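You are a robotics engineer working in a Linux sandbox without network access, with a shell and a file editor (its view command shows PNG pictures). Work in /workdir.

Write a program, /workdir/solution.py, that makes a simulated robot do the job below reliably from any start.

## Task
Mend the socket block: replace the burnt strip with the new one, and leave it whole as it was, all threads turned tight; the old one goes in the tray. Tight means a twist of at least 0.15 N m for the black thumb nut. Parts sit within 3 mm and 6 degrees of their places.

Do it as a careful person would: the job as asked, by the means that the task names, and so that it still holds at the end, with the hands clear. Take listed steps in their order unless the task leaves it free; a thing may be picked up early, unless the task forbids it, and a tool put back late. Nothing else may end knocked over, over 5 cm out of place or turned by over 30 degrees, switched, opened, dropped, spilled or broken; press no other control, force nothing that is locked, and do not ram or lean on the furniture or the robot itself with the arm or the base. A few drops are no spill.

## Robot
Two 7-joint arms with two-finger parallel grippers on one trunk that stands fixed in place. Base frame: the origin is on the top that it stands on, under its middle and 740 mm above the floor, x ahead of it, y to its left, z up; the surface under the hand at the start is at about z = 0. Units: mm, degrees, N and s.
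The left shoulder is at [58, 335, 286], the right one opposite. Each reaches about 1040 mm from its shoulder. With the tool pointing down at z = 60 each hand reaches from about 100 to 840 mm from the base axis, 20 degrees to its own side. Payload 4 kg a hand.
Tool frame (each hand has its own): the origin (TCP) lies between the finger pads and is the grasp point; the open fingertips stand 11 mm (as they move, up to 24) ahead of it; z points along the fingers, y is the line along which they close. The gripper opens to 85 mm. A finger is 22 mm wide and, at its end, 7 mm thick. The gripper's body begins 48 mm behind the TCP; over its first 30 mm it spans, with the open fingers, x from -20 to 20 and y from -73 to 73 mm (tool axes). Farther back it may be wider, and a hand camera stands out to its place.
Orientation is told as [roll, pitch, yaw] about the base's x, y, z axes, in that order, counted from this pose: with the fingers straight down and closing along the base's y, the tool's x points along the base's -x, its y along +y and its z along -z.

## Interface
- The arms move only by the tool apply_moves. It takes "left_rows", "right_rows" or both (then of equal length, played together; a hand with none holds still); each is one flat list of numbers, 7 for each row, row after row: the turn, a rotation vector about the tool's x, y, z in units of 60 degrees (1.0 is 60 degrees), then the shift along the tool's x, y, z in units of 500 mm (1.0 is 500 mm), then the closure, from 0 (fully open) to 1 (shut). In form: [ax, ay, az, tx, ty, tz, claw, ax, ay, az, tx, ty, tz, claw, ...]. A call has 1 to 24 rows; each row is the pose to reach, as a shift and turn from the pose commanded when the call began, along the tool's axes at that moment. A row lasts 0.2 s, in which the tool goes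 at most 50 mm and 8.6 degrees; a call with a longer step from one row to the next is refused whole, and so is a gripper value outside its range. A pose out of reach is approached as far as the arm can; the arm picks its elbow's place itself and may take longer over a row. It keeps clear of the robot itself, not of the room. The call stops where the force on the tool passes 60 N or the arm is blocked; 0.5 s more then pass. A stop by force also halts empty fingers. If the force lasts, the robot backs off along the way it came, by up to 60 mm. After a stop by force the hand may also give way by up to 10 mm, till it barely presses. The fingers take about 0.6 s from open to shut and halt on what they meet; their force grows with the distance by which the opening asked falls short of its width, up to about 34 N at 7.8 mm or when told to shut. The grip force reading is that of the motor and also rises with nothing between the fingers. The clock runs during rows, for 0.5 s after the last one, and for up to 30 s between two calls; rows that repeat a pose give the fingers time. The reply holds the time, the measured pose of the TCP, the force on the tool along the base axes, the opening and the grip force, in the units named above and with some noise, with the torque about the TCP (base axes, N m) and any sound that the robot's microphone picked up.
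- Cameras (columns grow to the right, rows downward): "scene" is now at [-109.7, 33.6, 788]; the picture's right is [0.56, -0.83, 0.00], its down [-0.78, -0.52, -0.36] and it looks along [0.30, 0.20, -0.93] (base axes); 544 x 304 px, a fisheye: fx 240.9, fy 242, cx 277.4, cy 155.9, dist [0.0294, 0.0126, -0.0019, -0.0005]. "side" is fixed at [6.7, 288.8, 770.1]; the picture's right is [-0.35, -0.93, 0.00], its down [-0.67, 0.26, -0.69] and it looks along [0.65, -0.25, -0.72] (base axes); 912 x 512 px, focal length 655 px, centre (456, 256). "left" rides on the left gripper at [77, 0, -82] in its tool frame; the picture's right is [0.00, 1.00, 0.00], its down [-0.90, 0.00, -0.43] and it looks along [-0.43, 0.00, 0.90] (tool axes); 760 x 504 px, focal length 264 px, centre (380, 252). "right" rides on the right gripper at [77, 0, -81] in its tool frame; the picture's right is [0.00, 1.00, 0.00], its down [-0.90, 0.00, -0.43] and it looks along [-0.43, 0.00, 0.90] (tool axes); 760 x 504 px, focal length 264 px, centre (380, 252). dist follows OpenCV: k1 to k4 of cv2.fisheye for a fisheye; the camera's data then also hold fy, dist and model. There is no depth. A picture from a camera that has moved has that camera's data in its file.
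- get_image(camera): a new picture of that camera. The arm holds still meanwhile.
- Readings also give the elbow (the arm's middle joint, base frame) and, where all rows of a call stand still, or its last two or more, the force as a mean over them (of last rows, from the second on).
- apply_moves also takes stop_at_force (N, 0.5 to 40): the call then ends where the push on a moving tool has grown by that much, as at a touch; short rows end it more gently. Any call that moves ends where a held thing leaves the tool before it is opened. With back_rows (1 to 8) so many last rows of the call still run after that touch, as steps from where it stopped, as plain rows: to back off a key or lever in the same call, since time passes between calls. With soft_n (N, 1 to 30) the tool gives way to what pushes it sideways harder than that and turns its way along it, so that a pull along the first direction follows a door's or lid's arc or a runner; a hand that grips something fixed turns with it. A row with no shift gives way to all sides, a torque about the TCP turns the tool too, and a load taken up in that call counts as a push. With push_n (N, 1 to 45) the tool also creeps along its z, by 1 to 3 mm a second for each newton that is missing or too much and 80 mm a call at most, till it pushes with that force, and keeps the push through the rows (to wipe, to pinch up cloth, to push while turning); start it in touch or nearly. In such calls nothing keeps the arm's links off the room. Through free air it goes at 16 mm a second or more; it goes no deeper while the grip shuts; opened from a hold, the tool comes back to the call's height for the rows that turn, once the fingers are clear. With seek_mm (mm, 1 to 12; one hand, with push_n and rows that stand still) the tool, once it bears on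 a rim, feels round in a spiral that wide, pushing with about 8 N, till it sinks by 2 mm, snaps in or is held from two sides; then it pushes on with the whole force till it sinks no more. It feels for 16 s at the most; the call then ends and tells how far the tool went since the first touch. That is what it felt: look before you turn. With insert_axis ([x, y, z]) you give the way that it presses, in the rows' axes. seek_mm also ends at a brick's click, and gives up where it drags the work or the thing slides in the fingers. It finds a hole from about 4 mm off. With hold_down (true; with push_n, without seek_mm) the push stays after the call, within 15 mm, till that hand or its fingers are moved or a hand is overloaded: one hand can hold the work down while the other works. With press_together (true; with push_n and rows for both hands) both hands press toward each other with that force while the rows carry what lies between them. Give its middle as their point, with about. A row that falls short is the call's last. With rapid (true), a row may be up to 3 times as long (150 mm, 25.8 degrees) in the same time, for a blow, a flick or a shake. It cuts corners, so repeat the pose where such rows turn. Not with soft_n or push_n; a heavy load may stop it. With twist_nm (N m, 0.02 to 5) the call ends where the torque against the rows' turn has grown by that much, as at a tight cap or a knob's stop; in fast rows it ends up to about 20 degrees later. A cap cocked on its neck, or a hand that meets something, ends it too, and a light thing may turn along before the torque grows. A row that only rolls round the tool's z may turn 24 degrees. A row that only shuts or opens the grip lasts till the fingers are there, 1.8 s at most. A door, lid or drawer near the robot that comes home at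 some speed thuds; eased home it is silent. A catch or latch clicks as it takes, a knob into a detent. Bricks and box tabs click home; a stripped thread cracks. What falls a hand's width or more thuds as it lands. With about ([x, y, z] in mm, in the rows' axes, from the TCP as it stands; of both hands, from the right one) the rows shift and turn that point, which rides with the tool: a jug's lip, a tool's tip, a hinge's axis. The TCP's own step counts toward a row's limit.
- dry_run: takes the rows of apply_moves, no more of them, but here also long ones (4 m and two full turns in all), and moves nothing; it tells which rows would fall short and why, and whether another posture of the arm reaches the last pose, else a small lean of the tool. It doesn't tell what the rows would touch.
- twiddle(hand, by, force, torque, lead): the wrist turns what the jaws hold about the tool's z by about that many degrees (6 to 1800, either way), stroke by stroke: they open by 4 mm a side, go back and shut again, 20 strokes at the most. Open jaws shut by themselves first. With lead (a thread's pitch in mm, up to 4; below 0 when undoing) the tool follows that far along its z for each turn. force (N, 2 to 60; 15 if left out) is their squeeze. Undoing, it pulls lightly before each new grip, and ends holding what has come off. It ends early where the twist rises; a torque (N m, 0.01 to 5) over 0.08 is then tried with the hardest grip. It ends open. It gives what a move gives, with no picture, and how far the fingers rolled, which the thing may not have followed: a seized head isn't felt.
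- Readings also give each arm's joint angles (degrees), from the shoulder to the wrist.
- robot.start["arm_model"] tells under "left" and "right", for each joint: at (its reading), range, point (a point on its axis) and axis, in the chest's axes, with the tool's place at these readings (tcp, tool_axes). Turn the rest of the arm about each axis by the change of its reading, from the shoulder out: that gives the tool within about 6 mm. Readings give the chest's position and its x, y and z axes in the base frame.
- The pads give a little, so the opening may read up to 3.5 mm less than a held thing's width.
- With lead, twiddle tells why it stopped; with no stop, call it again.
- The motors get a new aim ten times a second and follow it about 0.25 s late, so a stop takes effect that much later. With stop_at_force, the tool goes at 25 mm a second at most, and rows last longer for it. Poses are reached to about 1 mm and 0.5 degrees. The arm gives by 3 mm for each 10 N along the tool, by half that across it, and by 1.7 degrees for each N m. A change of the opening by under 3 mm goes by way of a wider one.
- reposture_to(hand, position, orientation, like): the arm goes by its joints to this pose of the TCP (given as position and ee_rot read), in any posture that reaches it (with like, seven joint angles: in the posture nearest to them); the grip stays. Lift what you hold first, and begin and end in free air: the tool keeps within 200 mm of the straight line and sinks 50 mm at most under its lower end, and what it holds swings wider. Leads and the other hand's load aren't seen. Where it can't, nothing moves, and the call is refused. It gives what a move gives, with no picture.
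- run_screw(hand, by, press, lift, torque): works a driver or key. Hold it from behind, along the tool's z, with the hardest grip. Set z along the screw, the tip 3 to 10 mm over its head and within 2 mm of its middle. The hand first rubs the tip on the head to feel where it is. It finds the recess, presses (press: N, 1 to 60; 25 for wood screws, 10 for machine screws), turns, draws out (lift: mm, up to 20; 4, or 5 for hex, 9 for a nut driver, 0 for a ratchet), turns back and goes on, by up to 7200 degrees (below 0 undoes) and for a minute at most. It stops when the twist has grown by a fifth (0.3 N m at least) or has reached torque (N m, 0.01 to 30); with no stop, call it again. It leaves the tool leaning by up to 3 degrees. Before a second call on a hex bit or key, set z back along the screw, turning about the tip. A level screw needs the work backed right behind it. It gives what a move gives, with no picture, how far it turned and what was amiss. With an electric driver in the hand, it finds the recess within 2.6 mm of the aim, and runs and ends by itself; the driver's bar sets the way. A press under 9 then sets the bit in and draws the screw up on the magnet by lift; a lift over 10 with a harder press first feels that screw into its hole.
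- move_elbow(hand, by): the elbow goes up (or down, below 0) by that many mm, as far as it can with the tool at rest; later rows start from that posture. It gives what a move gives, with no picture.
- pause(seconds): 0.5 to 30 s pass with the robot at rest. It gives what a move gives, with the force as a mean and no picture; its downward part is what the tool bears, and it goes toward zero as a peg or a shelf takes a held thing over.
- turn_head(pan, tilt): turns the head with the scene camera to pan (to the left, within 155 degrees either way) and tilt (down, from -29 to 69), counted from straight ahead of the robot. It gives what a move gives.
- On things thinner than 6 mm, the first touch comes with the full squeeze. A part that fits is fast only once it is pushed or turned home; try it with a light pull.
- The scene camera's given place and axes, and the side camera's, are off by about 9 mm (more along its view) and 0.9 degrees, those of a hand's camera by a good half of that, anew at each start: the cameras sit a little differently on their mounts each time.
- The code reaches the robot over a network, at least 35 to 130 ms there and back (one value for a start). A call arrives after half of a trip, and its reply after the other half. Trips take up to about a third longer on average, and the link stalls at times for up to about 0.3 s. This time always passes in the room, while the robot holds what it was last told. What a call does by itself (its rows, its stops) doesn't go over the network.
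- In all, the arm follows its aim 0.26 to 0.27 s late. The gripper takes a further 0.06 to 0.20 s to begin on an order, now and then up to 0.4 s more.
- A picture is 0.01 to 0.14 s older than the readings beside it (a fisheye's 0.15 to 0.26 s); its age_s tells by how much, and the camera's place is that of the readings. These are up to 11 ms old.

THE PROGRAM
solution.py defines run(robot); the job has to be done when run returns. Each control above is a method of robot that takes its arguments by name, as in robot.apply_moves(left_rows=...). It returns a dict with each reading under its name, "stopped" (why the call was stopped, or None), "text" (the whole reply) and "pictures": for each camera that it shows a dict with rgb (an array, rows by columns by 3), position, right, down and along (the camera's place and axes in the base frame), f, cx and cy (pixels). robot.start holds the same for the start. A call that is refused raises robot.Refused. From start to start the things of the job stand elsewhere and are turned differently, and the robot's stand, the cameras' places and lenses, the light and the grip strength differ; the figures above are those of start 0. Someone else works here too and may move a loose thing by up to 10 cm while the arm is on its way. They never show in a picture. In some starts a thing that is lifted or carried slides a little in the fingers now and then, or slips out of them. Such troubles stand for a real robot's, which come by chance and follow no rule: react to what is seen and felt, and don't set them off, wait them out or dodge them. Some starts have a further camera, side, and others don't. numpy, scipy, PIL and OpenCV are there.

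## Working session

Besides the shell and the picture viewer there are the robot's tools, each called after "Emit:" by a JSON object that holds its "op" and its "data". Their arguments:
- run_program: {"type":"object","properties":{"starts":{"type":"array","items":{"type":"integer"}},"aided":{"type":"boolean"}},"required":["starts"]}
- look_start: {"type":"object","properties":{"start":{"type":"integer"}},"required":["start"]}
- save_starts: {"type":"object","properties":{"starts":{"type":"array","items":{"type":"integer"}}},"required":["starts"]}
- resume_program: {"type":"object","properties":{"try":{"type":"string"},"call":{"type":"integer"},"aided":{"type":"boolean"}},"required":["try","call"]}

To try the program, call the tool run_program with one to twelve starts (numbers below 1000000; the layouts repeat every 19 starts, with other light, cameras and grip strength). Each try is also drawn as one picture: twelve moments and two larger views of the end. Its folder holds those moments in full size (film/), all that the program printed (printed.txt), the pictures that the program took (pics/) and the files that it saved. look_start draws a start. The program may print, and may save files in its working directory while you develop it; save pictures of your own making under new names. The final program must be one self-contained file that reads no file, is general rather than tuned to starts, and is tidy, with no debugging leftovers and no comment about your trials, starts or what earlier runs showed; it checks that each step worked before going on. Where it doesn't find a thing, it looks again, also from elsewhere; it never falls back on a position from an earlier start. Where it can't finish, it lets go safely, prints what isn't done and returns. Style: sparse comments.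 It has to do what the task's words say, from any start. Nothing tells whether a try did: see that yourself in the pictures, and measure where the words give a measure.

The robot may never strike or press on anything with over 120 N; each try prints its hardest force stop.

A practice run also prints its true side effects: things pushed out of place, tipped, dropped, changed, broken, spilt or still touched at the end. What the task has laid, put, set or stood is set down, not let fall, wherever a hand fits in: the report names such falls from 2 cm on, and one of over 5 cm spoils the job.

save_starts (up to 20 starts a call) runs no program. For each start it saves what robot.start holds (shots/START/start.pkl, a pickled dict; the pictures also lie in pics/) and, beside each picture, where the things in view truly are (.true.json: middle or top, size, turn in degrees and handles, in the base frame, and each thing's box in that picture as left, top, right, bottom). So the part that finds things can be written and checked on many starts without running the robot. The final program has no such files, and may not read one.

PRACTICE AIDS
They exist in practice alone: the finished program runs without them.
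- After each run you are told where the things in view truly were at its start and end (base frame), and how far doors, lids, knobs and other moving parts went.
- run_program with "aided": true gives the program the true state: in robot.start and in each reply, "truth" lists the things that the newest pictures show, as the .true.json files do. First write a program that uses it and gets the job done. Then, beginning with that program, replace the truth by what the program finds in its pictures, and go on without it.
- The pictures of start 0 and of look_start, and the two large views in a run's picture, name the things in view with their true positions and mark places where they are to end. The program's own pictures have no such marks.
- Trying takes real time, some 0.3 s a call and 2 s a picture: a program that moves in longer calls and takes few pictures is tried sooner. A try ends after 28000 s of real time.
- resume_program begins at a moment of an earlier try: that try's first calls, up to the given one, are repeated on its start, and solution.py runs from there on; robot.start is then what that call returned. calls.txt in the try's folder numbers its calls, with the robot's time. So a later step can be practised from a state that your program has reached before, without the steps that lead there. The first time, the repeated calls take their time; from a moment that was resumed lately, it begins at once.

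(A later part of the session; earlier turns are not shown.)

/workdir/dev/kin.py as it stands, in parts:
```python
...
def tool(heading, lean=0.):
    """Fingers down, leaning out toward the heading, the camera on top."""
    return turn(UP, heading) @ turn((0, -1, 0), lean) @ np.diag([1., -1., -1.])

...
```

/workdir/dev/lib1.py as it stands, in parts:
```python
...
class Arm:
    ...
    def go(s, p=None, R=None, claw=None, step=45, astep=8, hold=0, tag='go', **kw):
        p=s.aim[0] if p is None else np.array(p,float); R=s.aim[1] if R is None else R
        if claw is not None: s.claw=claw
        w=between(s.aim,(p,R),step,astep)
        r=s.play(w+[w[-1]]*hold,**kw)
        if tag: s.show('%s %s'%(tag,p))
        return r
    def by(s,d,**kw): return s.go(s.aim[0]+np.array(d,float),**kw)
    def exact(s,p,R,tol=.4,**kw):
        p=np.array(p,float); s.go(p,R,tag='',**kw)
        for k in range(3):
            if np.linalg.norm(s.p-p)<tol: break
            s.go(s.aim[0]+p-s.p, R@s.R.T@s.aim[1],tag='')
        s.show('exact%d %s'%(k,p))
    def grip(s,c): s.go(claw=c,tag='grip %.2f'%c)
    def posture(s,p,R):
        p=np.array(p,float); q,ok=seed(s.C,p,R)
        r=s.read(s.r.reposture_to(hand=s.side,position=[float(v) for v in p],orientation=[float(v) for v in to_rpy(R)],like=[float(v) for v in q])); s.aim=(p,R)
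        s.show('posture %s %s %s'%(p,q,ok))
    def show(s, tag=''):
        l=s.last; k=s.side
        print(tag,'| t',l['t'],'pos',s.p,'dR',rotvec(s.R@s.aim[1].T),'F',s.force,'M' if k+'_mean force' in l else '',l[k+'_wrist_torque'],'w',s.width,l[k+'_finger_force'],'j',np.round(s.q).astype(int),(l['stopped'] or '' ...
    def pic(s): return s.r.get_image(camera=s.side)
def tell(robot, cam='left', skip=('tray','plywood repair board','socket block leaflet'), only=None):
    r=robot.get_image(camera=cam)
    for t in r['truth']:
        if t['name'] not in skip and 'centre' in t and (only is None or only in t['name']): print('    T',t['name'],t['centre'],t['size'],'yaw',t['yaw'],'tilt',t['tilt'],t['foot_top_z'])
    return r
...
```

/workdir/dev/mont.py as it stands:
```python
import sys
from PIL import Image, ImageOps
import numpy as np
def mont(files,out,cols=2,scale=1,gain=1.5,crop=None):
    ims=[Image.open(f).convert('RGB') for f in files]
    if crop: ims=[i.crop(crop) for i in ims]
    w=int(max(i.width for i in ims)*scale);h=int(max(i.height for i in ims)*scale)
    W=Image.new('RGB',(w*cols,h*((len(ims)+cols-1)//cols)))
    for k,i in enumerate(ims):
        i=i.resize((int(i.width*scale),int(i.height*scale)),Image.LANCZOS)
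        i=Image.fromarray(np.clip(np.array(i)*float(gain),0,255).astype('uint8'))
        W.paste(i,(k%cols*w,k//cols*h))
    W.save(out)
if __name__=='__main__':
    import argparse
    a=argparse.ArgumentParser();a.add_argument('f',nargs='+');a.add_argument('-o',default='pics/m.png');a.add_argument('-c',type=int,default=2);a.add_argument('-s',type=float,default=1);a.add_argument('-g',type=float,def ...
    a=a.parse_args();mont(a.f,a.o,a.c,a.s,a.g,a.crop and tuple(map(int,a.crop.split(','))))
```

Emit:
{"op": "resume_program", "data": {"try": "007_start0", "call": 184, "aided": true}}

```text
start 0: the program ran to its end; ended at 431 s after 67 calls; force stops 0; side effects: none; picture: runs/008_start0/film.png
truly, at the start (base frame, mm): new strip middle [973.0, -22.0, 18.0], turned 95.0 degrees; orange block cover middle [655.0, 70.0, 30.0], turned 180.0 degrees; white outlet middle [725.0, 70.0, 43.0], turned 180.0 degrees; white outlet middle [655.0, 70.0, 43.0], turned 180.0 degrees; white outlet middle [585.0, 70.0, 43.0], turned 180.0 degrees; black thumb nut middle [786.0, 70.0, 49.0], turned -180.0 degrees; black thumb nut middle [524.0, 70.0, 49.0], turned -180.0 degrees; tray top [372.0, -68.0, 14.0], turned 0.0 degrees; tray middle [372.0, -68.0, 21.0], turned -180.0 degrees; grey socket block base middle [630.0, 92.0, 32.0], turned 180.0 degrees; plywood repair board middle [655.0, 10.0, 8.0], turned -180.0 degrees; socket block leaflet middle [739.0, -283.0, 133.0], turned -171.0 degrees
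truly, at the end (base frame, mm): blue contact strip middle [655.0, 55.0, 26.0], turned -180.0 degrees; new strip middle [973.0, -22.0, 18.0], turned 95.0 degrees; orange block cover middle [500.0, 199.0, 12.0], turned 180.0 degrees; white outlet middle [508.0, 289.0, 9.0], turned -180.0 degrees; white outlet middle [430.0, 271.0, 9.0], turned -180.0 degrees; white outlet middle [431.0, 202.0, 9.0], turned 178.0 degrees; black thumb nut middle [701.0, 292.0, 8.0], turned -140.0 degrees; black thumb nut middle [601.0, 290.0, 8.0], turned 113.0 degrees; burnt strip middle [655.0, 84.0, 26.0], turned -180.0 degrees; tray top [372.0, -68.0, 14.0], turned 0.0 degrees; grey socket block base middle [630.0, 91.0, 32.0], turned -180.0 degrees; plywood repair board middle [655.0, 10.0, 8.0], turned -180.0 degrees; tray middle [372.0, -68.0, 21.0], turned -180.0 degrees; socket block leaflet middle [739.0, -283.0, 133.0], turned -171.0 degrees
n row 4 (left hand): the force on the tool changed by as much
grip 0.30 [503.9 288.8  32.6] | t 415.4 pos [503.9 288.9  32.5] dR [0. 0. 0.] F [ 0.1  0.1 -0. ] M [0.02, 0.02, -0.01] w 60.0 0.1 j [  7  37   2 119   1  12  -7] 
go [503.9 288.8 112.6] | t 416.5 pos [500.8 289.  112.9] dR [0. 0. 0.] F [-0.1  0.6 -0.2]  [0.02, 0.0, -0.02] w 60.0 0.0 j [  8  26   2 116   1  26  -7] 
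    T white outlet [508.0, 289.0, 9.0] [50.0, 46.0, 18.0] yaw -180.0 tilt 0 [0.0, 18.0]
    T white outlet [430.0, 271.0, 9.0] [50.0, 46.0, 18.0] yaw -180.0 tilt 0 [0.0, 18.0]
    T white outlet [431.0, 202.0, 9.0] [50.0, 46.0, 18.0] yaw 178.0 tilt 0 [0.0, 18.0]
go [655.  70. 130.] | t 418.4 pos [651.8  70.3 128.6] dR [ 0.3  0.2 -0. ] F [ 0.1 -0.3 -1.2]  [0.0, 0.02, 0.02] w 84.6 0.0 j [ 25  55   3  51  -2  74 -23] 
    T blue contact strip [655.0, 55.0, 26.0] [200.0, 12.0, 15.0] yaw -180.0 tilt 0 [18.0, 33.0]
    T new strip [973.0, -22.0, 18.0] [200.0, 12.0, 15.0] yaw 95.0 tilt 0 [10.0, 25.0]
    T orange block cover [500.0, 199.0, 12.0] [300.0, 58.0, 24.0] yaw 180.0 tilt 0 [0.0, 24.0]
    T white outlet [508.0, 289.0, 9.0] [50.0, 46.0, 18.0] yaw -180.0 tilt 0 [0.0, 18.0]
    T white outlet [430.0, 271.0, 9.0] [50.0, 46.0, 18.0] yaw -180.0 tilt 0 [0.0, 18.0]
    T white outlet [431.0, 202.0, 9.0] [50.0, 46.0, 18.0] yaw 178.0 tilt 0 [0.0, 18.0]
    T black thumb nut [701.0, 292.0, 8.0] [26.0, 26.0, 15.0] yaw -140.0 tilt 0 [0.0, 15.0]
    T black thumb nut [601.0, 290.0, 8.0] [26.0, 26.0, 15.0] yaw 113.0 tilt 0 [0.0, 15.0]
    T burnt strip [655.0, 84.0, 26.0] [200.0, 12.0, 15.0] yaw -180.0 tilt 0 [18.0, 33.0]
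    T grey socket block base [630.0, 91.0, 32.0] [350.0, 101.0, 45.0] yaw -180.0 tilt 0 [9.0, 54.0]
go [600.  70.  60.] | t 419.6 pos [599.   69.1  61.4] dR [ 0.1 -0.1  0. ] F [0.2 0.1 1.7]  [-0.02, -0.03, -0.01] w 84.6 0.1 j [ 27  53   2  70  -2  57 -24] 
go [520.  70.  75.] | t 420.8 pos [519.3  67.9  74.4] dR [ 0.2 -0.2 -0.1] F [-0.6  0.8 -0.1]  [0.01, 0.0, 0.02] w 84.6 0.1 j [ 31  44   2  87  -2  49 -28] 
go [700.  70.  70.] | t 422.6 pos [699.5  70.8  68.6] dR [ 0.  -0.1  0. ] F [-0.3  0.2  1. ]  [0.01, 0.01, 0.02] w 84.6 0.0 j [ 30  53   8  72   3  37 -28] 
go [655.  70.  60.] | t 425.8 pos [654.4  71.   59.9] dR [-0.  -0.1 -0.2] F [-1.   0.6 -0.2]  [0.02, -0.03, -0.01] w 84.6 0.0 j [ 16  61 -20  55  20  67  57] 
go [655.  70.  60.] | t 431.2 pos [653.5  70.1  59.9] dR [ 0.3 -0.1  0.3] F [ 0.2 -0.5  0.2]  [0.0, 0.01, 0.03] w 84.6 0.1 j [  31   60   19   56  -18   67 -105]
```

```bash
cd /workdir; cat runs/008_start0/printed.txt | cut -c1-170 | sed -n '1,40p'; ls runs/008_start0/pics/*.png
```

```text
go [585.   69.7 100. ] | t 347.9 pos [586.   70.6  97.4] dR [ 0.1 -0.1 -0.2] F [ 0.7 -0.1 -0.7]  [0.0, 0.0, 0.01] w 59.3 0.0 j [ 28  48   3  72  -3  60 -24] 
exact1 [585.   69.7  65. ] | t 349.8 pos [585.2  69.8  65.3] dR [ 0.2 -0.2 -0.1] F [-0.1 -0.7 -0.2]  [0.0, 0.0, -0.01] w 59.3 0.1 j [ 28  51   3  74  -3  56 -24] 
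grip 1.00 [585.2  70.4  66.9] | t 351.1 pos [585.   69.8  65.2] dR [ 0.2 -0.3  0. ] F [ 0.7  0.4 -0.1] M [-0.02, 0.0, 0.0] w 37.9 33.5 j [ 28  51   3  74  -3  56 -24] 
go [585.2  70.4  70.9] | t 352.6 pos [584.4  70.5  69.4] dR [ 0.1 -0.2 -0.1] F [ 0.3 -0.5 -0.8] M [-0.01, 0.03, 0.0] w 37.9 33.3 j [ 28  50   3  74  -3  56 -24]  heard=po
go [585.2  70.4  74.9] | t 354.8 pos [584.5  70.8  72.9] dR [ 0.2 -0.1 -0. ] F [-0.1  0.1 -1.4] M [0.01, 0.09, 0.02] w 37.9 33.8 j [ 28  50   3  73  -3  57 -24] 
go [585.2  70.4  78.9] | t 356.2 pos [585.2  70.9  77.5] dR [ 0.2  0.  -0.1] F [ 0.2  0.2 -1.2] M [-0.02, 0.09, 0.0] w 37.9 33.6 j [ 28  50   3  73  -3  58 -24] 
go [585.2  70.4 118.9] | t 358.2 pos [584.9  72.2 117.4] dR [ 0.2  0.  -0.1] F [ 0.1  0.1 -0.8] M [0.0, 0.11, 0.0] w 37.9 33.7 j [ 28  47   4  71  -3  62 -24] 
    T white outlet [724.0, 70.0, 43.0] [50.0, 46.0, 18.0] yaw 180.0 tilt 0 [34.0, 52.0]
    T white outlet [654.0, 70.0, 43.0] [50.0, 46.0, 18.0] yaw 180.0 tilt 0 [34.0, 52.0]
    T white outlet [584.0, 72.0, 95.0] [50.0, 46.0, 18.0] yaw 180.0 tilt 0 [86.0, 104.0]
posture [470. -60.  75.] [-24.6  66.5 -44.5 136.4  24.1 -41.5  50.4] True | t 363.0 pos [ 500.  -249.2  198.5] dR [-65.2 -22.6  66.6] F [ 0.6 -0.1  0.2]  [-0.02, -0.02, 0
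posture [ 330. -280.  430.] [-29.4  -5.4 -34.3  88.   -3.   96.5 174.9] True | t 366.6 pos [ 330.2 -279.9  429.8] dR [ 0.  -0.1  0.1] F [-0.2  0.9  0.1]  [0.03, -0.02, -0
go [430. 200. 110.] | t 369.0 pos [428.  203.3 110.8] dR [ 0.2  0.2 -0.3] F [ 0.3  0.3 -2.3]  [-0.01, 0.06, -0.03] w 37.9 33.5 j [ 21  27   3 114  -2  40 -17] 
go [430. 200.  45.] | t 370.0 pos [431.4 202.   46.7] dR [-0.  -0.1 -0.3] F [ 0.9 -0.9  2.9]  [-0.11, 0.0, 0.0] w 37.9 32.7 j [ 20  35   2 116  -2  29 -16] 
go [430. 200.  25.] | t 371.0 pos [431.1 202.1  46.7] dR [0. 0. 0.] F [-0.7  0.5  0.4]  [-0.03, 0.03, 0.01] w 37.9 34.3 j [ 20  35   2 116  -2  29 -16] stopped in row 2 (
grip 0.30 [431.1 202.1  46.7] | t 372.2 pos [430.3 201.7  46.7] dR [0. 0. 0.] F [0.  0.1 0.1] M [0.01, 0.04, -0.03] w 60.2 0.0 j [ 20  35   2 116  -2  29 -16] 
go [431.1 202.1 126.7] | t 373.2 pos [430.7 202.6 126.8] dR [-0.1 -0.1 -0. ] F [ 0.5 -0.4  0.3]  [-0.02, -0.01, 0.02] w 60.2 0.0 j [ 21  25   3 112  -2  42 -17] 
    T white outlet [724.0, 70.0, 43.0] [50.0, 46.0, 18.0] yaw 180.0 tilt 0 [34.0, 52.0]
    T white outlet [654.0, 70.0, 43.0] [50.0, 46.0, 18.0] yaw 180.0 tilt 0 [34.0, 52.0]
    T white outlet [430.0, 203.0, 9.0] [50.0, 46.0, 18.0] yaw 177.0 tilt 0 [0.0, 18.0]
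go [655.   69.7 100. ] | t 375.2 pos [655.9  69.2 100.3] dR [0.3 0.4 0.1] F [-0.3  0.8 -0.3]  [-0.01, -0.01, 0.0] w 60.2 0.1 j [ 25  58   3  51  -3  72 -22] 
exact2 [655.   69.7  65. ] | t 379.6 pos [654.3  70.   65.2] dR [ 0.   0.3 -0. ] F [-0.2  0.1 -0.3]  [-0.01, -0.02, -0.01] w 60.2 0.1 j [ 25  59   3  55  -3  66 -22] 
grip 1.00 [656.1  69.1  66.5] | t 380.9 pos [654.5  70.   65.4] dR [ 0.   0.2 -0. ] F [-0.1 -0.1  0.3] M [0.0, 0.0, 0.02] w 38.0 34.0 j [ 25  59   3  55  -3  66 -22] 
go [656.1  69.1  70.5] | t 382.4 pos [655.5  70.5  68.3] dR [ 0.   0.3 -0. ] F [-0.6  0.1  0. ] M [-0.02, -0.01, -0.01] w 38.0 33.9 j [ 24  59   3  55  -3  66 -22]  heard
go [656.1  69.1  74.5] | t 383.8 pos [654.   70.2  72.1] dR [ 0.   0.2 -0. ] F [-0.2 -0.3 -0.2] M [-0.01, 0.0, -0.01] w 38.0 33.7 j [ 25  58   3  55  -3  66 -22] 
go [656.1  69.1  78.5] | t 385.2 pos [654.   70.3  76.2] dR [ 0.   0.2 -0. ] F [-0.1  0.3 -0.3] M [0.0, -0.01, 0.02] w 38.0 33.7 j [ 25  58   3  55  -3  67 -22] 
go [656.1  69.1 118.5] | t 387.3 pos [656.   70.8 115. ] dR [ 0.   0.2 -0. ] F [ 0.2  0.1 -0.2] M [0.01, -0.02, 0.01] w 38.0 33.9 j [ 24  56   3  52  -3  72 -22] 
    T white outlet [724.0, 70.0, 43.0] [50.0, 46.0, 18.0] yaw -180.0 tilt 0 [34.0, 52.0]
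    T white outlet [655.0, 71.0, 92.0] [50.0, 46.0, 18.0] yaw -180.0 tilt 0 [83.0, 101.0]
    T white outlet [430.0, 203.0, 9.0] [50.0, 46.0, 18.0] yaw 177.0 tilt 0 [0.0, 18.0]
go [430. 270. 110.] | t 390.2 pos [431.6 267.8 112.6] dR [-0.  -0.1  0. ] F [ 0.7 -0.2 -0.1]  [-0.02, 0.01, 0.07] w 38.0 34.0 j [ 11  25   2 116  -1  39  -8] 
go [430. 270.  45.] | t 391.4 pos [431.3 271.6  44.4] dR [0.1 0.1 0.1] F [0.4 0.1 0.2]  [-0.01, -0.05, 0.02] w 38.0 33.8 j [ 10  34   2 119  -2  27  -7] 
go [430. 270.  25.] | t 392.8 pos [430.5 270.9  34.2] dR [0. 0. 0.] F [-0.2  0.2  0.1]  [-0.02, 0.01, -0.01] w 38.0 33.9 j [ 10  35   2 120  -2  25  -7] stopped in row 4 
grip 0.30 [430.5 270.9  34.2] | t 394.6 pos [429.2 271.2  34.3] dR [0. 0. 0.] F [-0.3 -0.1  0.2] M [0.01, 0.0, -0.01] w 60.1 0.0 j [ 10  35   2 120  -2  25  -7] 
go [430.5 270.9 114.2] | t 395.7 pos [429.5 268.3 117.4] dR [ 0.  -0.2  0. ] F [-0.3 -0.2  0.4]  [0.01, 0.02, -0.02] w 60.1 0.0 j [ 11  24   2 116  -1  40  -8] 
    T white outlet [724.0, 70.0, 43.0] [50.0, 46.0, 18.0] yaw -180.0 tilt 0 [34.0, 52.0]
    T white outlet [430.0, 271.0, 9.0] [50.0, 46.0, 18.0] yaw -180.0 tilt 0 [0.0, 18.0]
    T white outlet [431.0, 202.0, 9.0] [50.0, 46.0, 18.0] yaw 178.0 tilt 0 [0.0, 18.0]
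go [720.8  69.7  99.6] | t 398.1 pos [721.8  67.4 101.4] dR [0.4 0.1 0.4] F [ 1.  -1.4  0.3]  [0.01, 0.12, 0.01] w 60.1 0.3 j [ 26  58   6  51   0  60 -24] 
exact2 [720.8  69.7  66.1] | t 401.6 pos [720.5  69.7  65.8] dR [0.2 0.1 0.3] F [ 0.4 -0.2  0.1]  [-0.06, -0.02, -0.02] w 60.1 0.1 j [ 26  60   6  54   0  55 -24] 
runs/008_start0/pics/222_left.png
runs/008_start0/pics/228_left.png
runs/008_start0/pics/233_left.png
runs/008_start0/pics/235_right.png
runs/008_start0/pics/243_left.png
runs/008_start0/pics/250_left.png
runs/008_start0/pics/255_left.png
runs/008_start0/pics/262_left.png
runs/008_start0/pics/269_left.png
runs/008_start0/pics/274_left.png
runs/008_start0/pics/281_left.png
runs/008_start0/pics/283_left.png
runs/008_start0/pics/285_left.png
runs/008_start0/pics/287_left.png
runs/008_start0/pics/289_left.png
runs/008_start0/pics/291_left.png
runs/008_start0/pics/293_left.png
```

```bash
cd /workdir; grep -n -i "heard\|posture" runs/008_start0/printed.txt | cut -c1-330; python3 dev/mont.py runs/008_start0/pics/{222,233,243,255}_left.png runs/008_start0/pics/235_right.png runs/008_start0/pics/283_left.png -s 0.75 -c 3; cat runs/008_start0/pics/222_left.json; ls runs/008_start0/film
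```

```text
4:go [585.2  70.4  70.9] | t 352.6 pos [584.4  70.5  69.4] dR [ 0.1 -0.2 -0.1] F [ 0.3 -0.5 -0.8] M [-0.01, 0.03, 0.0] w 37.9 33.3 j [ 28  50   3  74  -3  56 -24]  heard=pop
11:posture [470. -60.  75.] [-24.6  66.5 -44.5 136.4  24.1 -41.5  50.4] True | t 363.0 pos [ 500.  -249.2  198.5] dR [-65.2 -22.6  66.6] F [ 0.6 -0.1  0.2]  [-0.02, -0.02, 0.04] w 85.1 0.1 j [-14  22 -28 106   9  45 124] stopped (right hand): the arm was blocked (upper arm on something outs
12:posture [ 330. -280.  430.] [-29.4  -5.4 -34.3  88.   -3.   96.5 174.9] True | t 366.6 pos [ 330.2 -279.9  429.8] dR [ 0.  -0.1  0.1] F [-0.2  0.9  0.1]  [0.03, -0.02, -0.02] w 85.1 0.0 j [-27  -5 -32  88  -3  96 174] 
24:go [656.1  69.1  70.5] | t 382.4 pos [655.5  70.5  68.3] dR [ 0.   0.3 -0. ] F [-0.6  0.1  0. ] M [-0.02, -0.01, -0.01] w 38.0 33.9 j [ 24  59   3  55  -3  66 -22]  heard=pop
43:go [722.2  68.7  73.6] | t 405.8 pos [721.4  68.7  74.2] dR [0.2 0.1 0.3] F [-0.1 -0.2 -0.1] M [0.01, 0.03, 0.02] w 38.3 34.0 j [ 26  59   6  54   0  56 -24]  heard=pop
{"position": [654.8, -6.1, 169.8], "right": [-1.0, 0.0004, 0.0035], "down": [0.0019, 0.9046, 0.4263], "along": [-0.003, 0.4263, -0.9046], "f": 264.5, "cx": 380.0, "cy": 252.0, "age_s": 0.026}00_191s.png
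01_205s.png
02_229s.png
03_243s.png
04_257s.png
05_285s.png
06_300s.png
07_333s.png
08_351s.png
09_370s.png
10_412s.png
11_431s.png
```

View /workdir/pics/m.png

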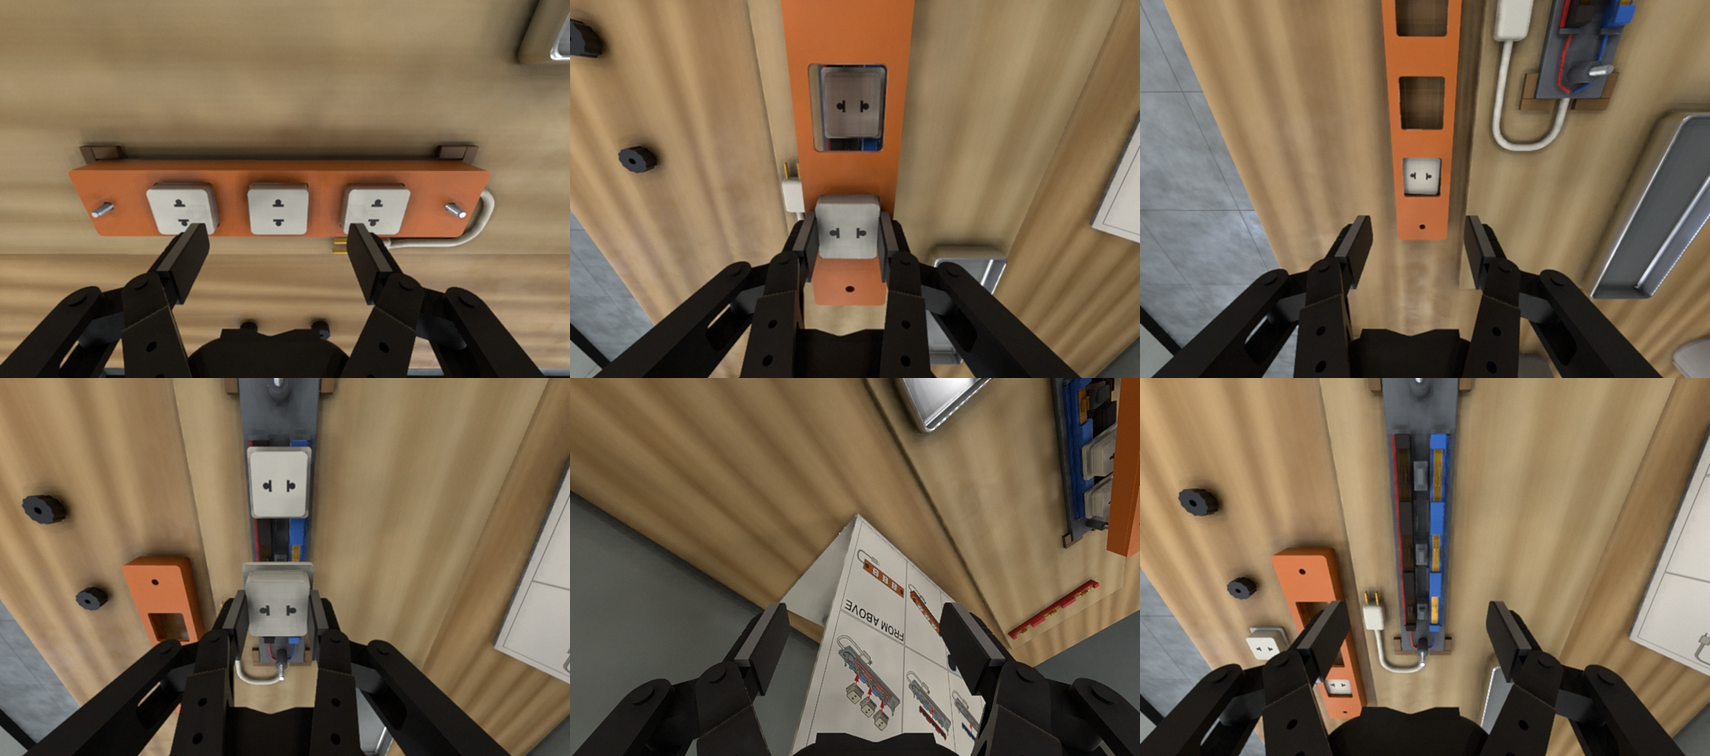

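```bash
cd /workdir; python3 dev/mont.py runs/008_start0/film/0{6,7,8,9}*.png -s 1.3 -c 2 -o pics/m2.png;  python3 dev/mont.py runs/008_start0/pics/{285,287,289,291}_left.png -s 1.8 -c 2 --crop 180,0,580,440 -g 2.2; sed -n 150,172p runs/008_start0/calls.txt | tr '\n' ';'; echo;  sed -n 150,172p runs/007_start0/calls.txt| tr '\n' ';'
```

```text
150 307.5 s apply_moves;151 308.7 s apply_moves;152 309.8 s apply_moves;153 309.9 s get_image;154 312.7 s reposture_to;155 314.1 s apply_moves;156 315.0 s apply_moves;157 315.8 s apply_moves;158 316.6 s apply_moves;159 316.7 s get_image;160 318.5 s apply_moves;161 318.6 s get_image;162 320.1 s apply_moves;163 321.5 s apply_moves;164 323.0 s apply_moves;165 324.4 s apply_moves;166 326.9 s apply_moves;167 327.0 s get_image;168 327.2 s get_image;169 328.7 s apply_moves;170 329.9 s apply_moves;171 331.5 s apply_moves;172 332.9 s apply_moves;
150 308.0 s apply_moves;151 309.2 s apply_moves;152 310.3 s apply_moves;153 310.4 s get_image;154 313.3 s reposture_to;155 314.7 s apply_moves;156 315.5 s apply_moves;157 316.4 s apply_moves;158 317.2 s apply_moves;159 317.3 s get_image;160 319.1 s apply_moves;161 319.2 s get_image;162 320.6 s apply_moves;163 322.1 s apply_moves;164 323.5 s apply_moves;165 325.0 s apply_moves;166 327.2 s apply_moves;167 327.4 s get_image;168 327.5 s get_image;169 329.0 s apply_moves;170 330.2 s apply_moves;171 331.7 s apply_moves;172 332.9 s apply_moves;
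```

View /workdir/pics/m2.png

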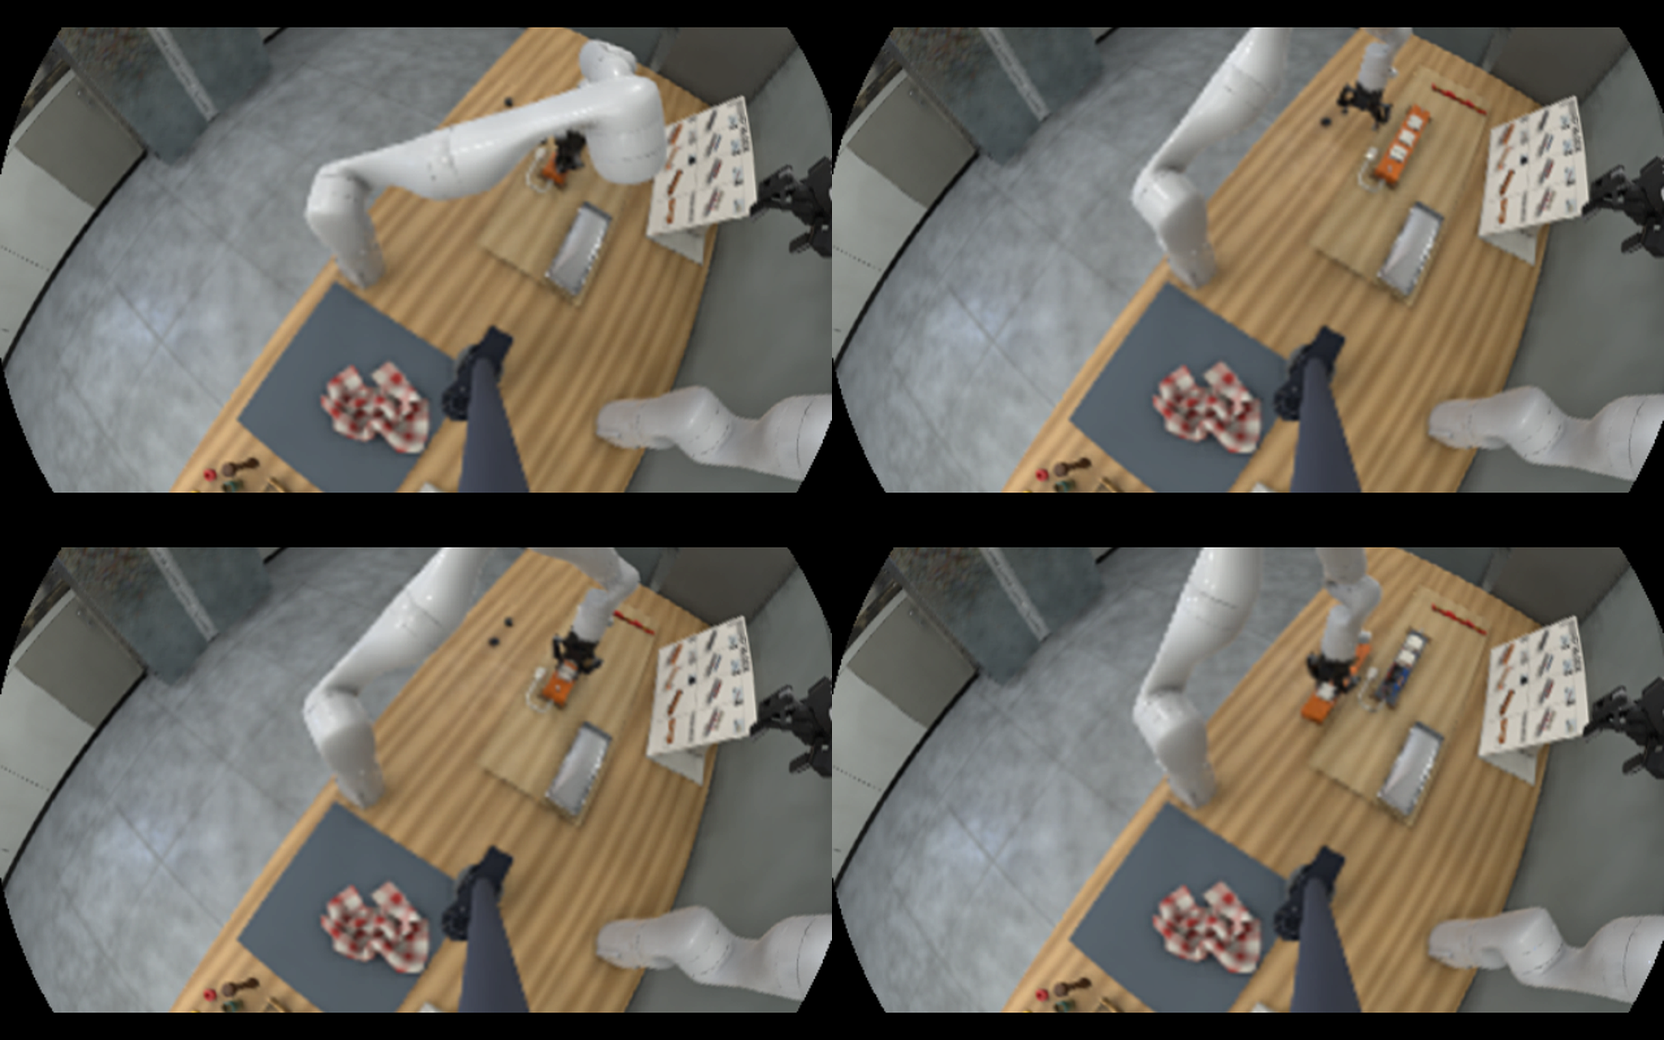

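View /workdir/pics/m.png

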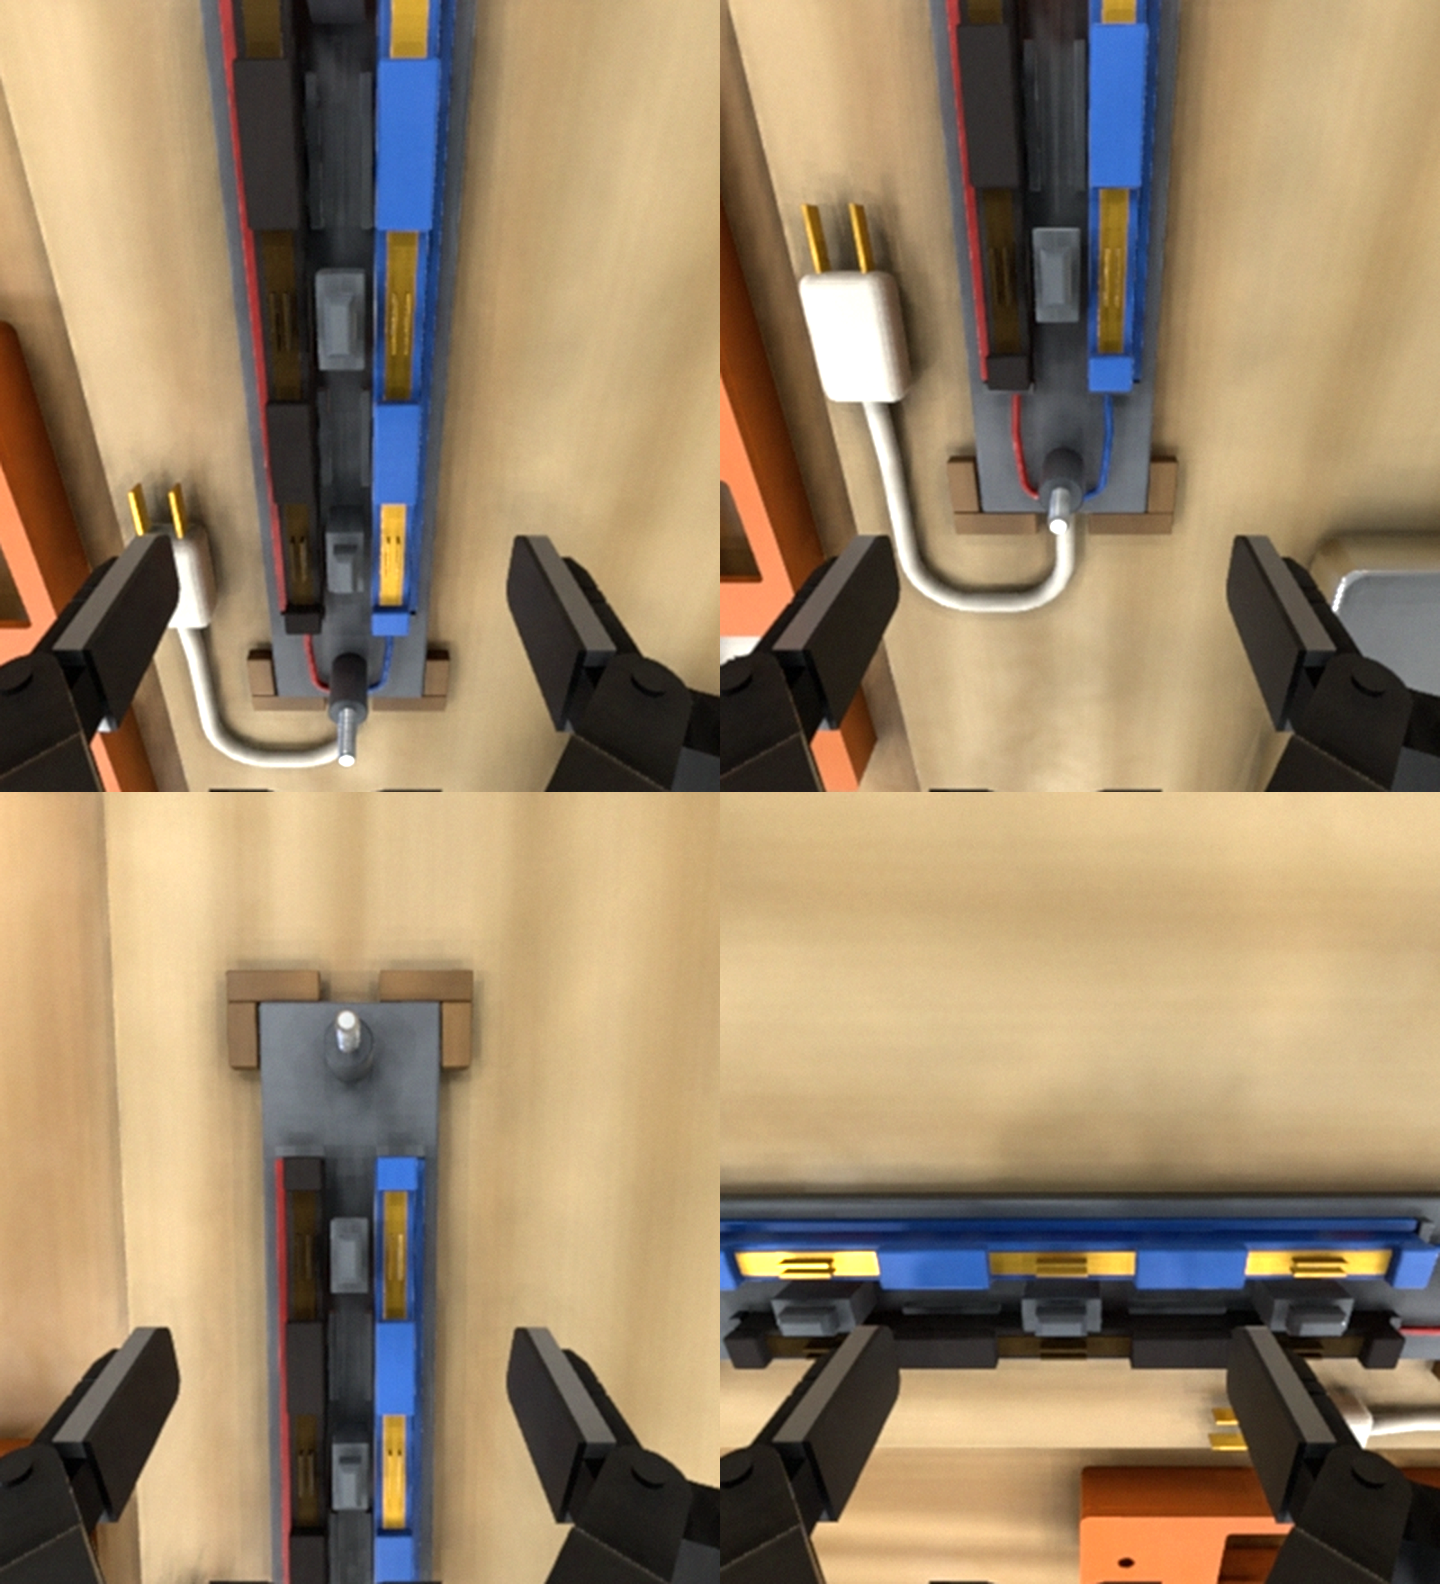

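```bash
cd /workdir; tail -1 runs/008_start0/calls.txt; sed -i "s/(l\['stopped'\] or '')\[:70\]/(l['stopped'] or '')[:110]/" dev/lib1.py; cat > dev/e8.py <<'E'
def find(robot,name,cam='left'):
    return [t for t in robot.get_image(camera=cam)['truth'] if name in t['name'] and 'centre' in t]
def run(robot):
    L,R = Arm(robot,'left'),Arm(robot,'right')
    L.go([655,70,100]); L.posture([620,83.7,100],tool(0,0)); tell(robot)
    L.go(claw=1-22/85); L.exact([620,83.7,49.5],tool(0,0),step=10); L.pic(); L.grip(1); L.pic()
    for k in range(3): L.by([0,0,3],step=1.5,hold=2)
    L.by([0,0,25],step=10,hold=3); tell(robot,only='strip')
    L.by([0,-70,20]); L.pic(); L.by([-60,0,0]); L.pic(); L.by([120,0,0]); L.pic()
    for dx,dy in ((0,0),(0,1.2),(1.5,-1.2)):
        L.go([620+dx,83.7+dy,80]); L.exact([620+dx,83.7+dy,61],tool(0,0),step=10); tell(robot,only='burnt')
        L.by([0,0,-16],step=2,stop_at_force=8,tag='insert'); L.by([0,0,0],hold=2); tell(robot,only='burnt')
        L.by([0,0,25],step=3,tag='out')
    L.go([620,83.7,100]); L.go([337,-68,100]); L.go([337,-68,55]); L.by([0,0,-25],step=4,stop_at_force=3); L.grip(1-25/85); L.by([0,0,70]); tell(robot,only='burnt')
    L.go([500,250,120],claw=.3)
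    o=[t for t in find(robot,'outlet') if t['centre'][1]>250][0]; print(o)
    c=np.array(o['centre']); hd=(o['yaw']+90)%180-90
    L.go([c[0],c[1],100],tool(hd,0)); L.exact([c[0],c[1],31.5],tool(hd,0),step=15); L.pic(); L.grip(1); L.by([0,0,70]); L.pic()
    for dx,dy in ((0,0),(0,1.2),(1.5,0),(-2,-2)):
        L.go([655+dx,69.7+dy,95],tool(0,0)); L.exact([655+dx,69.7+dy,75],tool(0,0),step=10); tell(robot,only='outlet')
        L.by([0,0,-16],step=2,stop_at_force=10,tag='insert'); L.by([0,0,0],hold=2); tell(robot,only='outlet')
        L.by([0,0,20],step=3,tag='out')
E
cat dev/kin.py dev/model.py dev/lib1.py dev/e8.py > solution.py
```

```text
251 431.3 s get_image
```

Emit:
{"op": "resume_program", "data": {"try": "008_start0", "call": 251, "aided": true}}

```text
start 0: the program ran to its end; ended at 549 s after 109 calls; force stops 0; side effects: xb base was pushed out of place; xb outlet0 is still touched; picture: runs/009_start0/film.png
truly, at the start (base frame, mm): new strip middle [973.0, -22.0, 18.0], turned 95.0 degrees; orange block cover middle [655.0, 70.0, 30.0], turned 180.0 degrees; white outlet middle [725.0, 70.0, 43.0], turned 180.0 degrees; white outlet middle [655.0, 70.0, 43.0], turned 180.0 degrees; white outlet middle [585.0, 70.0, 43.0], turned 180.0 degrees; black thumb nut middle [786.0, 70.0, 49.0], turned -180.0 degrees; black thumb nut middle [524.0, 70.0, 49.0], turned -180.0 degrees; tray top [372.0, -68.0, 14.0], turned 0.0 degrees; tray middle [372.0, -68.0, 21.0], turned -180.0 degrees; grey socket block base middle [630.0, 92.0, 32.0], turned 180.0 degrees; plywood repair board middle [655.0, 10.0, 8.0], turned -180.0 degrees; socket block leaflet middle [739.0, -283.0, 133.0], turned -171.0 degrees
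truly, at the end (base frame, mm): blue contact strip middle [433.0, 283.0, 35.0], turned 177.0 degrees; new strip middle [973.0, -22.0, 18.0], turned 95.0 degrees; orange block cover middle [500.0, 198.0, 12.0], turned -180.0 degrees; white outlet middle [653.0, 66.0, 78.0], turned -179.0 degrees; white outlet middle [420.0, 271.0, 9.0], turned -180.0 degrees; white outlet middle [431.0, 201.0, 9.0], turned 179.0 degrees; black thumb nut middle [701.0, 292.0, 8.0], turned -140.0 degrees; black thumb nut middle [604.0, 290.0, 8.0], turned 114.0 degrees; burnt strip middle [435.0, 310.0, 29.0], turned 177.0 degrees; tray top [372.0, -65.0, 14.0], turned -1.0 degrees; plywood repair board middle [655.0, 10.0, 8.0], turned -180.0 degrees; tray middle [372.0, -65.0, 21.0], turned 179.0 degrees; grey socket block base middle [410.0, 319.0, 33.0], turned 177.0 degrees; socket block leaflet middle [739.0, -283.0, 133.0], turned -171.0 degrees
t 532.3 pos [656.5  70.6  76.3] dR [ 0.1 -0.1  0.2] F [ 0.2 -0.9 -0.1]  [0.01, 0.03, 0.0] w 45.9 32.9 j [ 26  59   6  53  -5  68 -21] 
    T white outlet [656.0, 70.0, 76.0] [50.0, 46.0, 18.0] yaw -179.0 tilt 3 [65.0, 87.0]
    T white outlet [420.0, 271.0, 9.0] [50.0, 46.0, 18.0] yaw -180.0 tilt 0 [0.0, 18.0]
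    T white outlet [431.0, 201.0, 9.0] [50.0, 46.0, 18.0] yaw 179.0 tilt 0 [0.0, 18.0]
insert [657.8  68.8  57.2] | t 534.7 pos [657.2  69.3  60. ] dR [ 0.2 -0.1  0.2] F [ 0.8 -0.4 -0.4]  [0.0, -0.02, 0.0] w 45.9 33.5 j [ 26  60   6  54  -6  67 -21] 
go [657.8  68.8  57.2] | t 535.9 pos [657.2  69.3  60.3] dR [ 0.1 -0.1  0.2] F [ 0.1  0.2 -0.2] M [0.0, 0.0, -0.03] w 45.9 33.4 j [ 26  60   6  54  -6  67 -21] 
    T white outlet [656.0, 69.0, 60.0] [50.0, 46.0, 18.0] yaw -179.0 tilt 3 [49.0, 71.0]
    T white outlet [420.0, 271.0, 9.0] [50.0, 46.0, 18.0] yaw -180.0 tilt 0 [0.0, 18.0]
    T white outlet [431.0, 201.0, 9.0] [50.0, 46.0, 18.0] yaw 179.0 tilt 0 [0.0, 18.0]
out [657.8  68.8  77.2] | t 538.1 pos [656.9  69.4  79.9] dR [ 0.1 -0.2  0.2] F [ 0.1 -0.1 -0.2]  [0.05, -0.02, -0.01] w 45.9 32.8 j [ 26  59   6  53  -5  69 -21] 
go [653.   67.7  95. ] | t 539.0 pos [653.4  67.9  97.8] dR [-0.1 -0.1  0.2] F [-1.   0.5 -0.2]  [0.0, 0.01, 0.0] w 45.9 33.0 j [ 26  57   6  53  -5  70 -21] 
exact2 [653.   67.7  75. ] | t 542.6 pos [653.1  67.3  75.1] dR [ 0.  -0.3  0.3] F [ 0.2 -0.2  0.1]  [-0.02, -0.01, -0.02] w 45.9 33.2 j [ 26  58   6  55  -6  67 -21] 
    T white outlet [652.0, 67.0, 75.0] [50.0, 46.0, 18.0] yaw -179.0 tilt 2 [65.0, 85.0]
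    T white outlet [420.0, 271.0, 9.0] [50.0, 46.0, 18.0] yaw -180.0 tilt 0 [0.0, 18.0]
    T white outlet [431.0, 201.0, 9.0] [50.0, 46.0, 18.0] yaw 179.0 tilt 0 [0.0, 18.0]
insert [654.9  65.4  56. ] | t 545.2 pos [653.8  66.7  57.8] dR [ 0.  -0.2  0.3] F [-0.4 -0.5 -0.5]  [0.02, -0.01, -0.01] w 45.9 33.4 j [ 26  60   6  55  -6  65 -21] 
go [654.9  65.4  56. ] | t 546.4 pos [653.9  66.6  58.1] dR [ 0.  -0.3  0.3] F [-0.   0.  -0.2] M [-0.03, 0.0, 0.0] w 45.9 32.8 j [ 26  60   6  55  -6  65 -21] 
    T white outlet [653.0, 66.0, 58.0] [50.0, 46.0, 18.0] yaw -179.0 tilt 2 [48.0, 68.0]
    T white outlet [420.0, 271.0, 9.0] [50.0, 46.0, 18.0] yaw -180.0 tilt 0 [0.0, 18.0]
    T white outlet [431.0, 201.0, 9.0] [50.0, 46.0, 18.0] yaw 179.0 tilt 0 [0.0, 18.0]
out [654.9  65.4  76. ] | t 548.5 pos [653.4  66.3  78.2] dR [ 0.  -0.3  0.3] F [ 0.2 -0.4 -0.2]  [-0.01, -0.02, -0.01] w 45.9 32.8 j [ 26  58   6  54  -5  68 -21]
```

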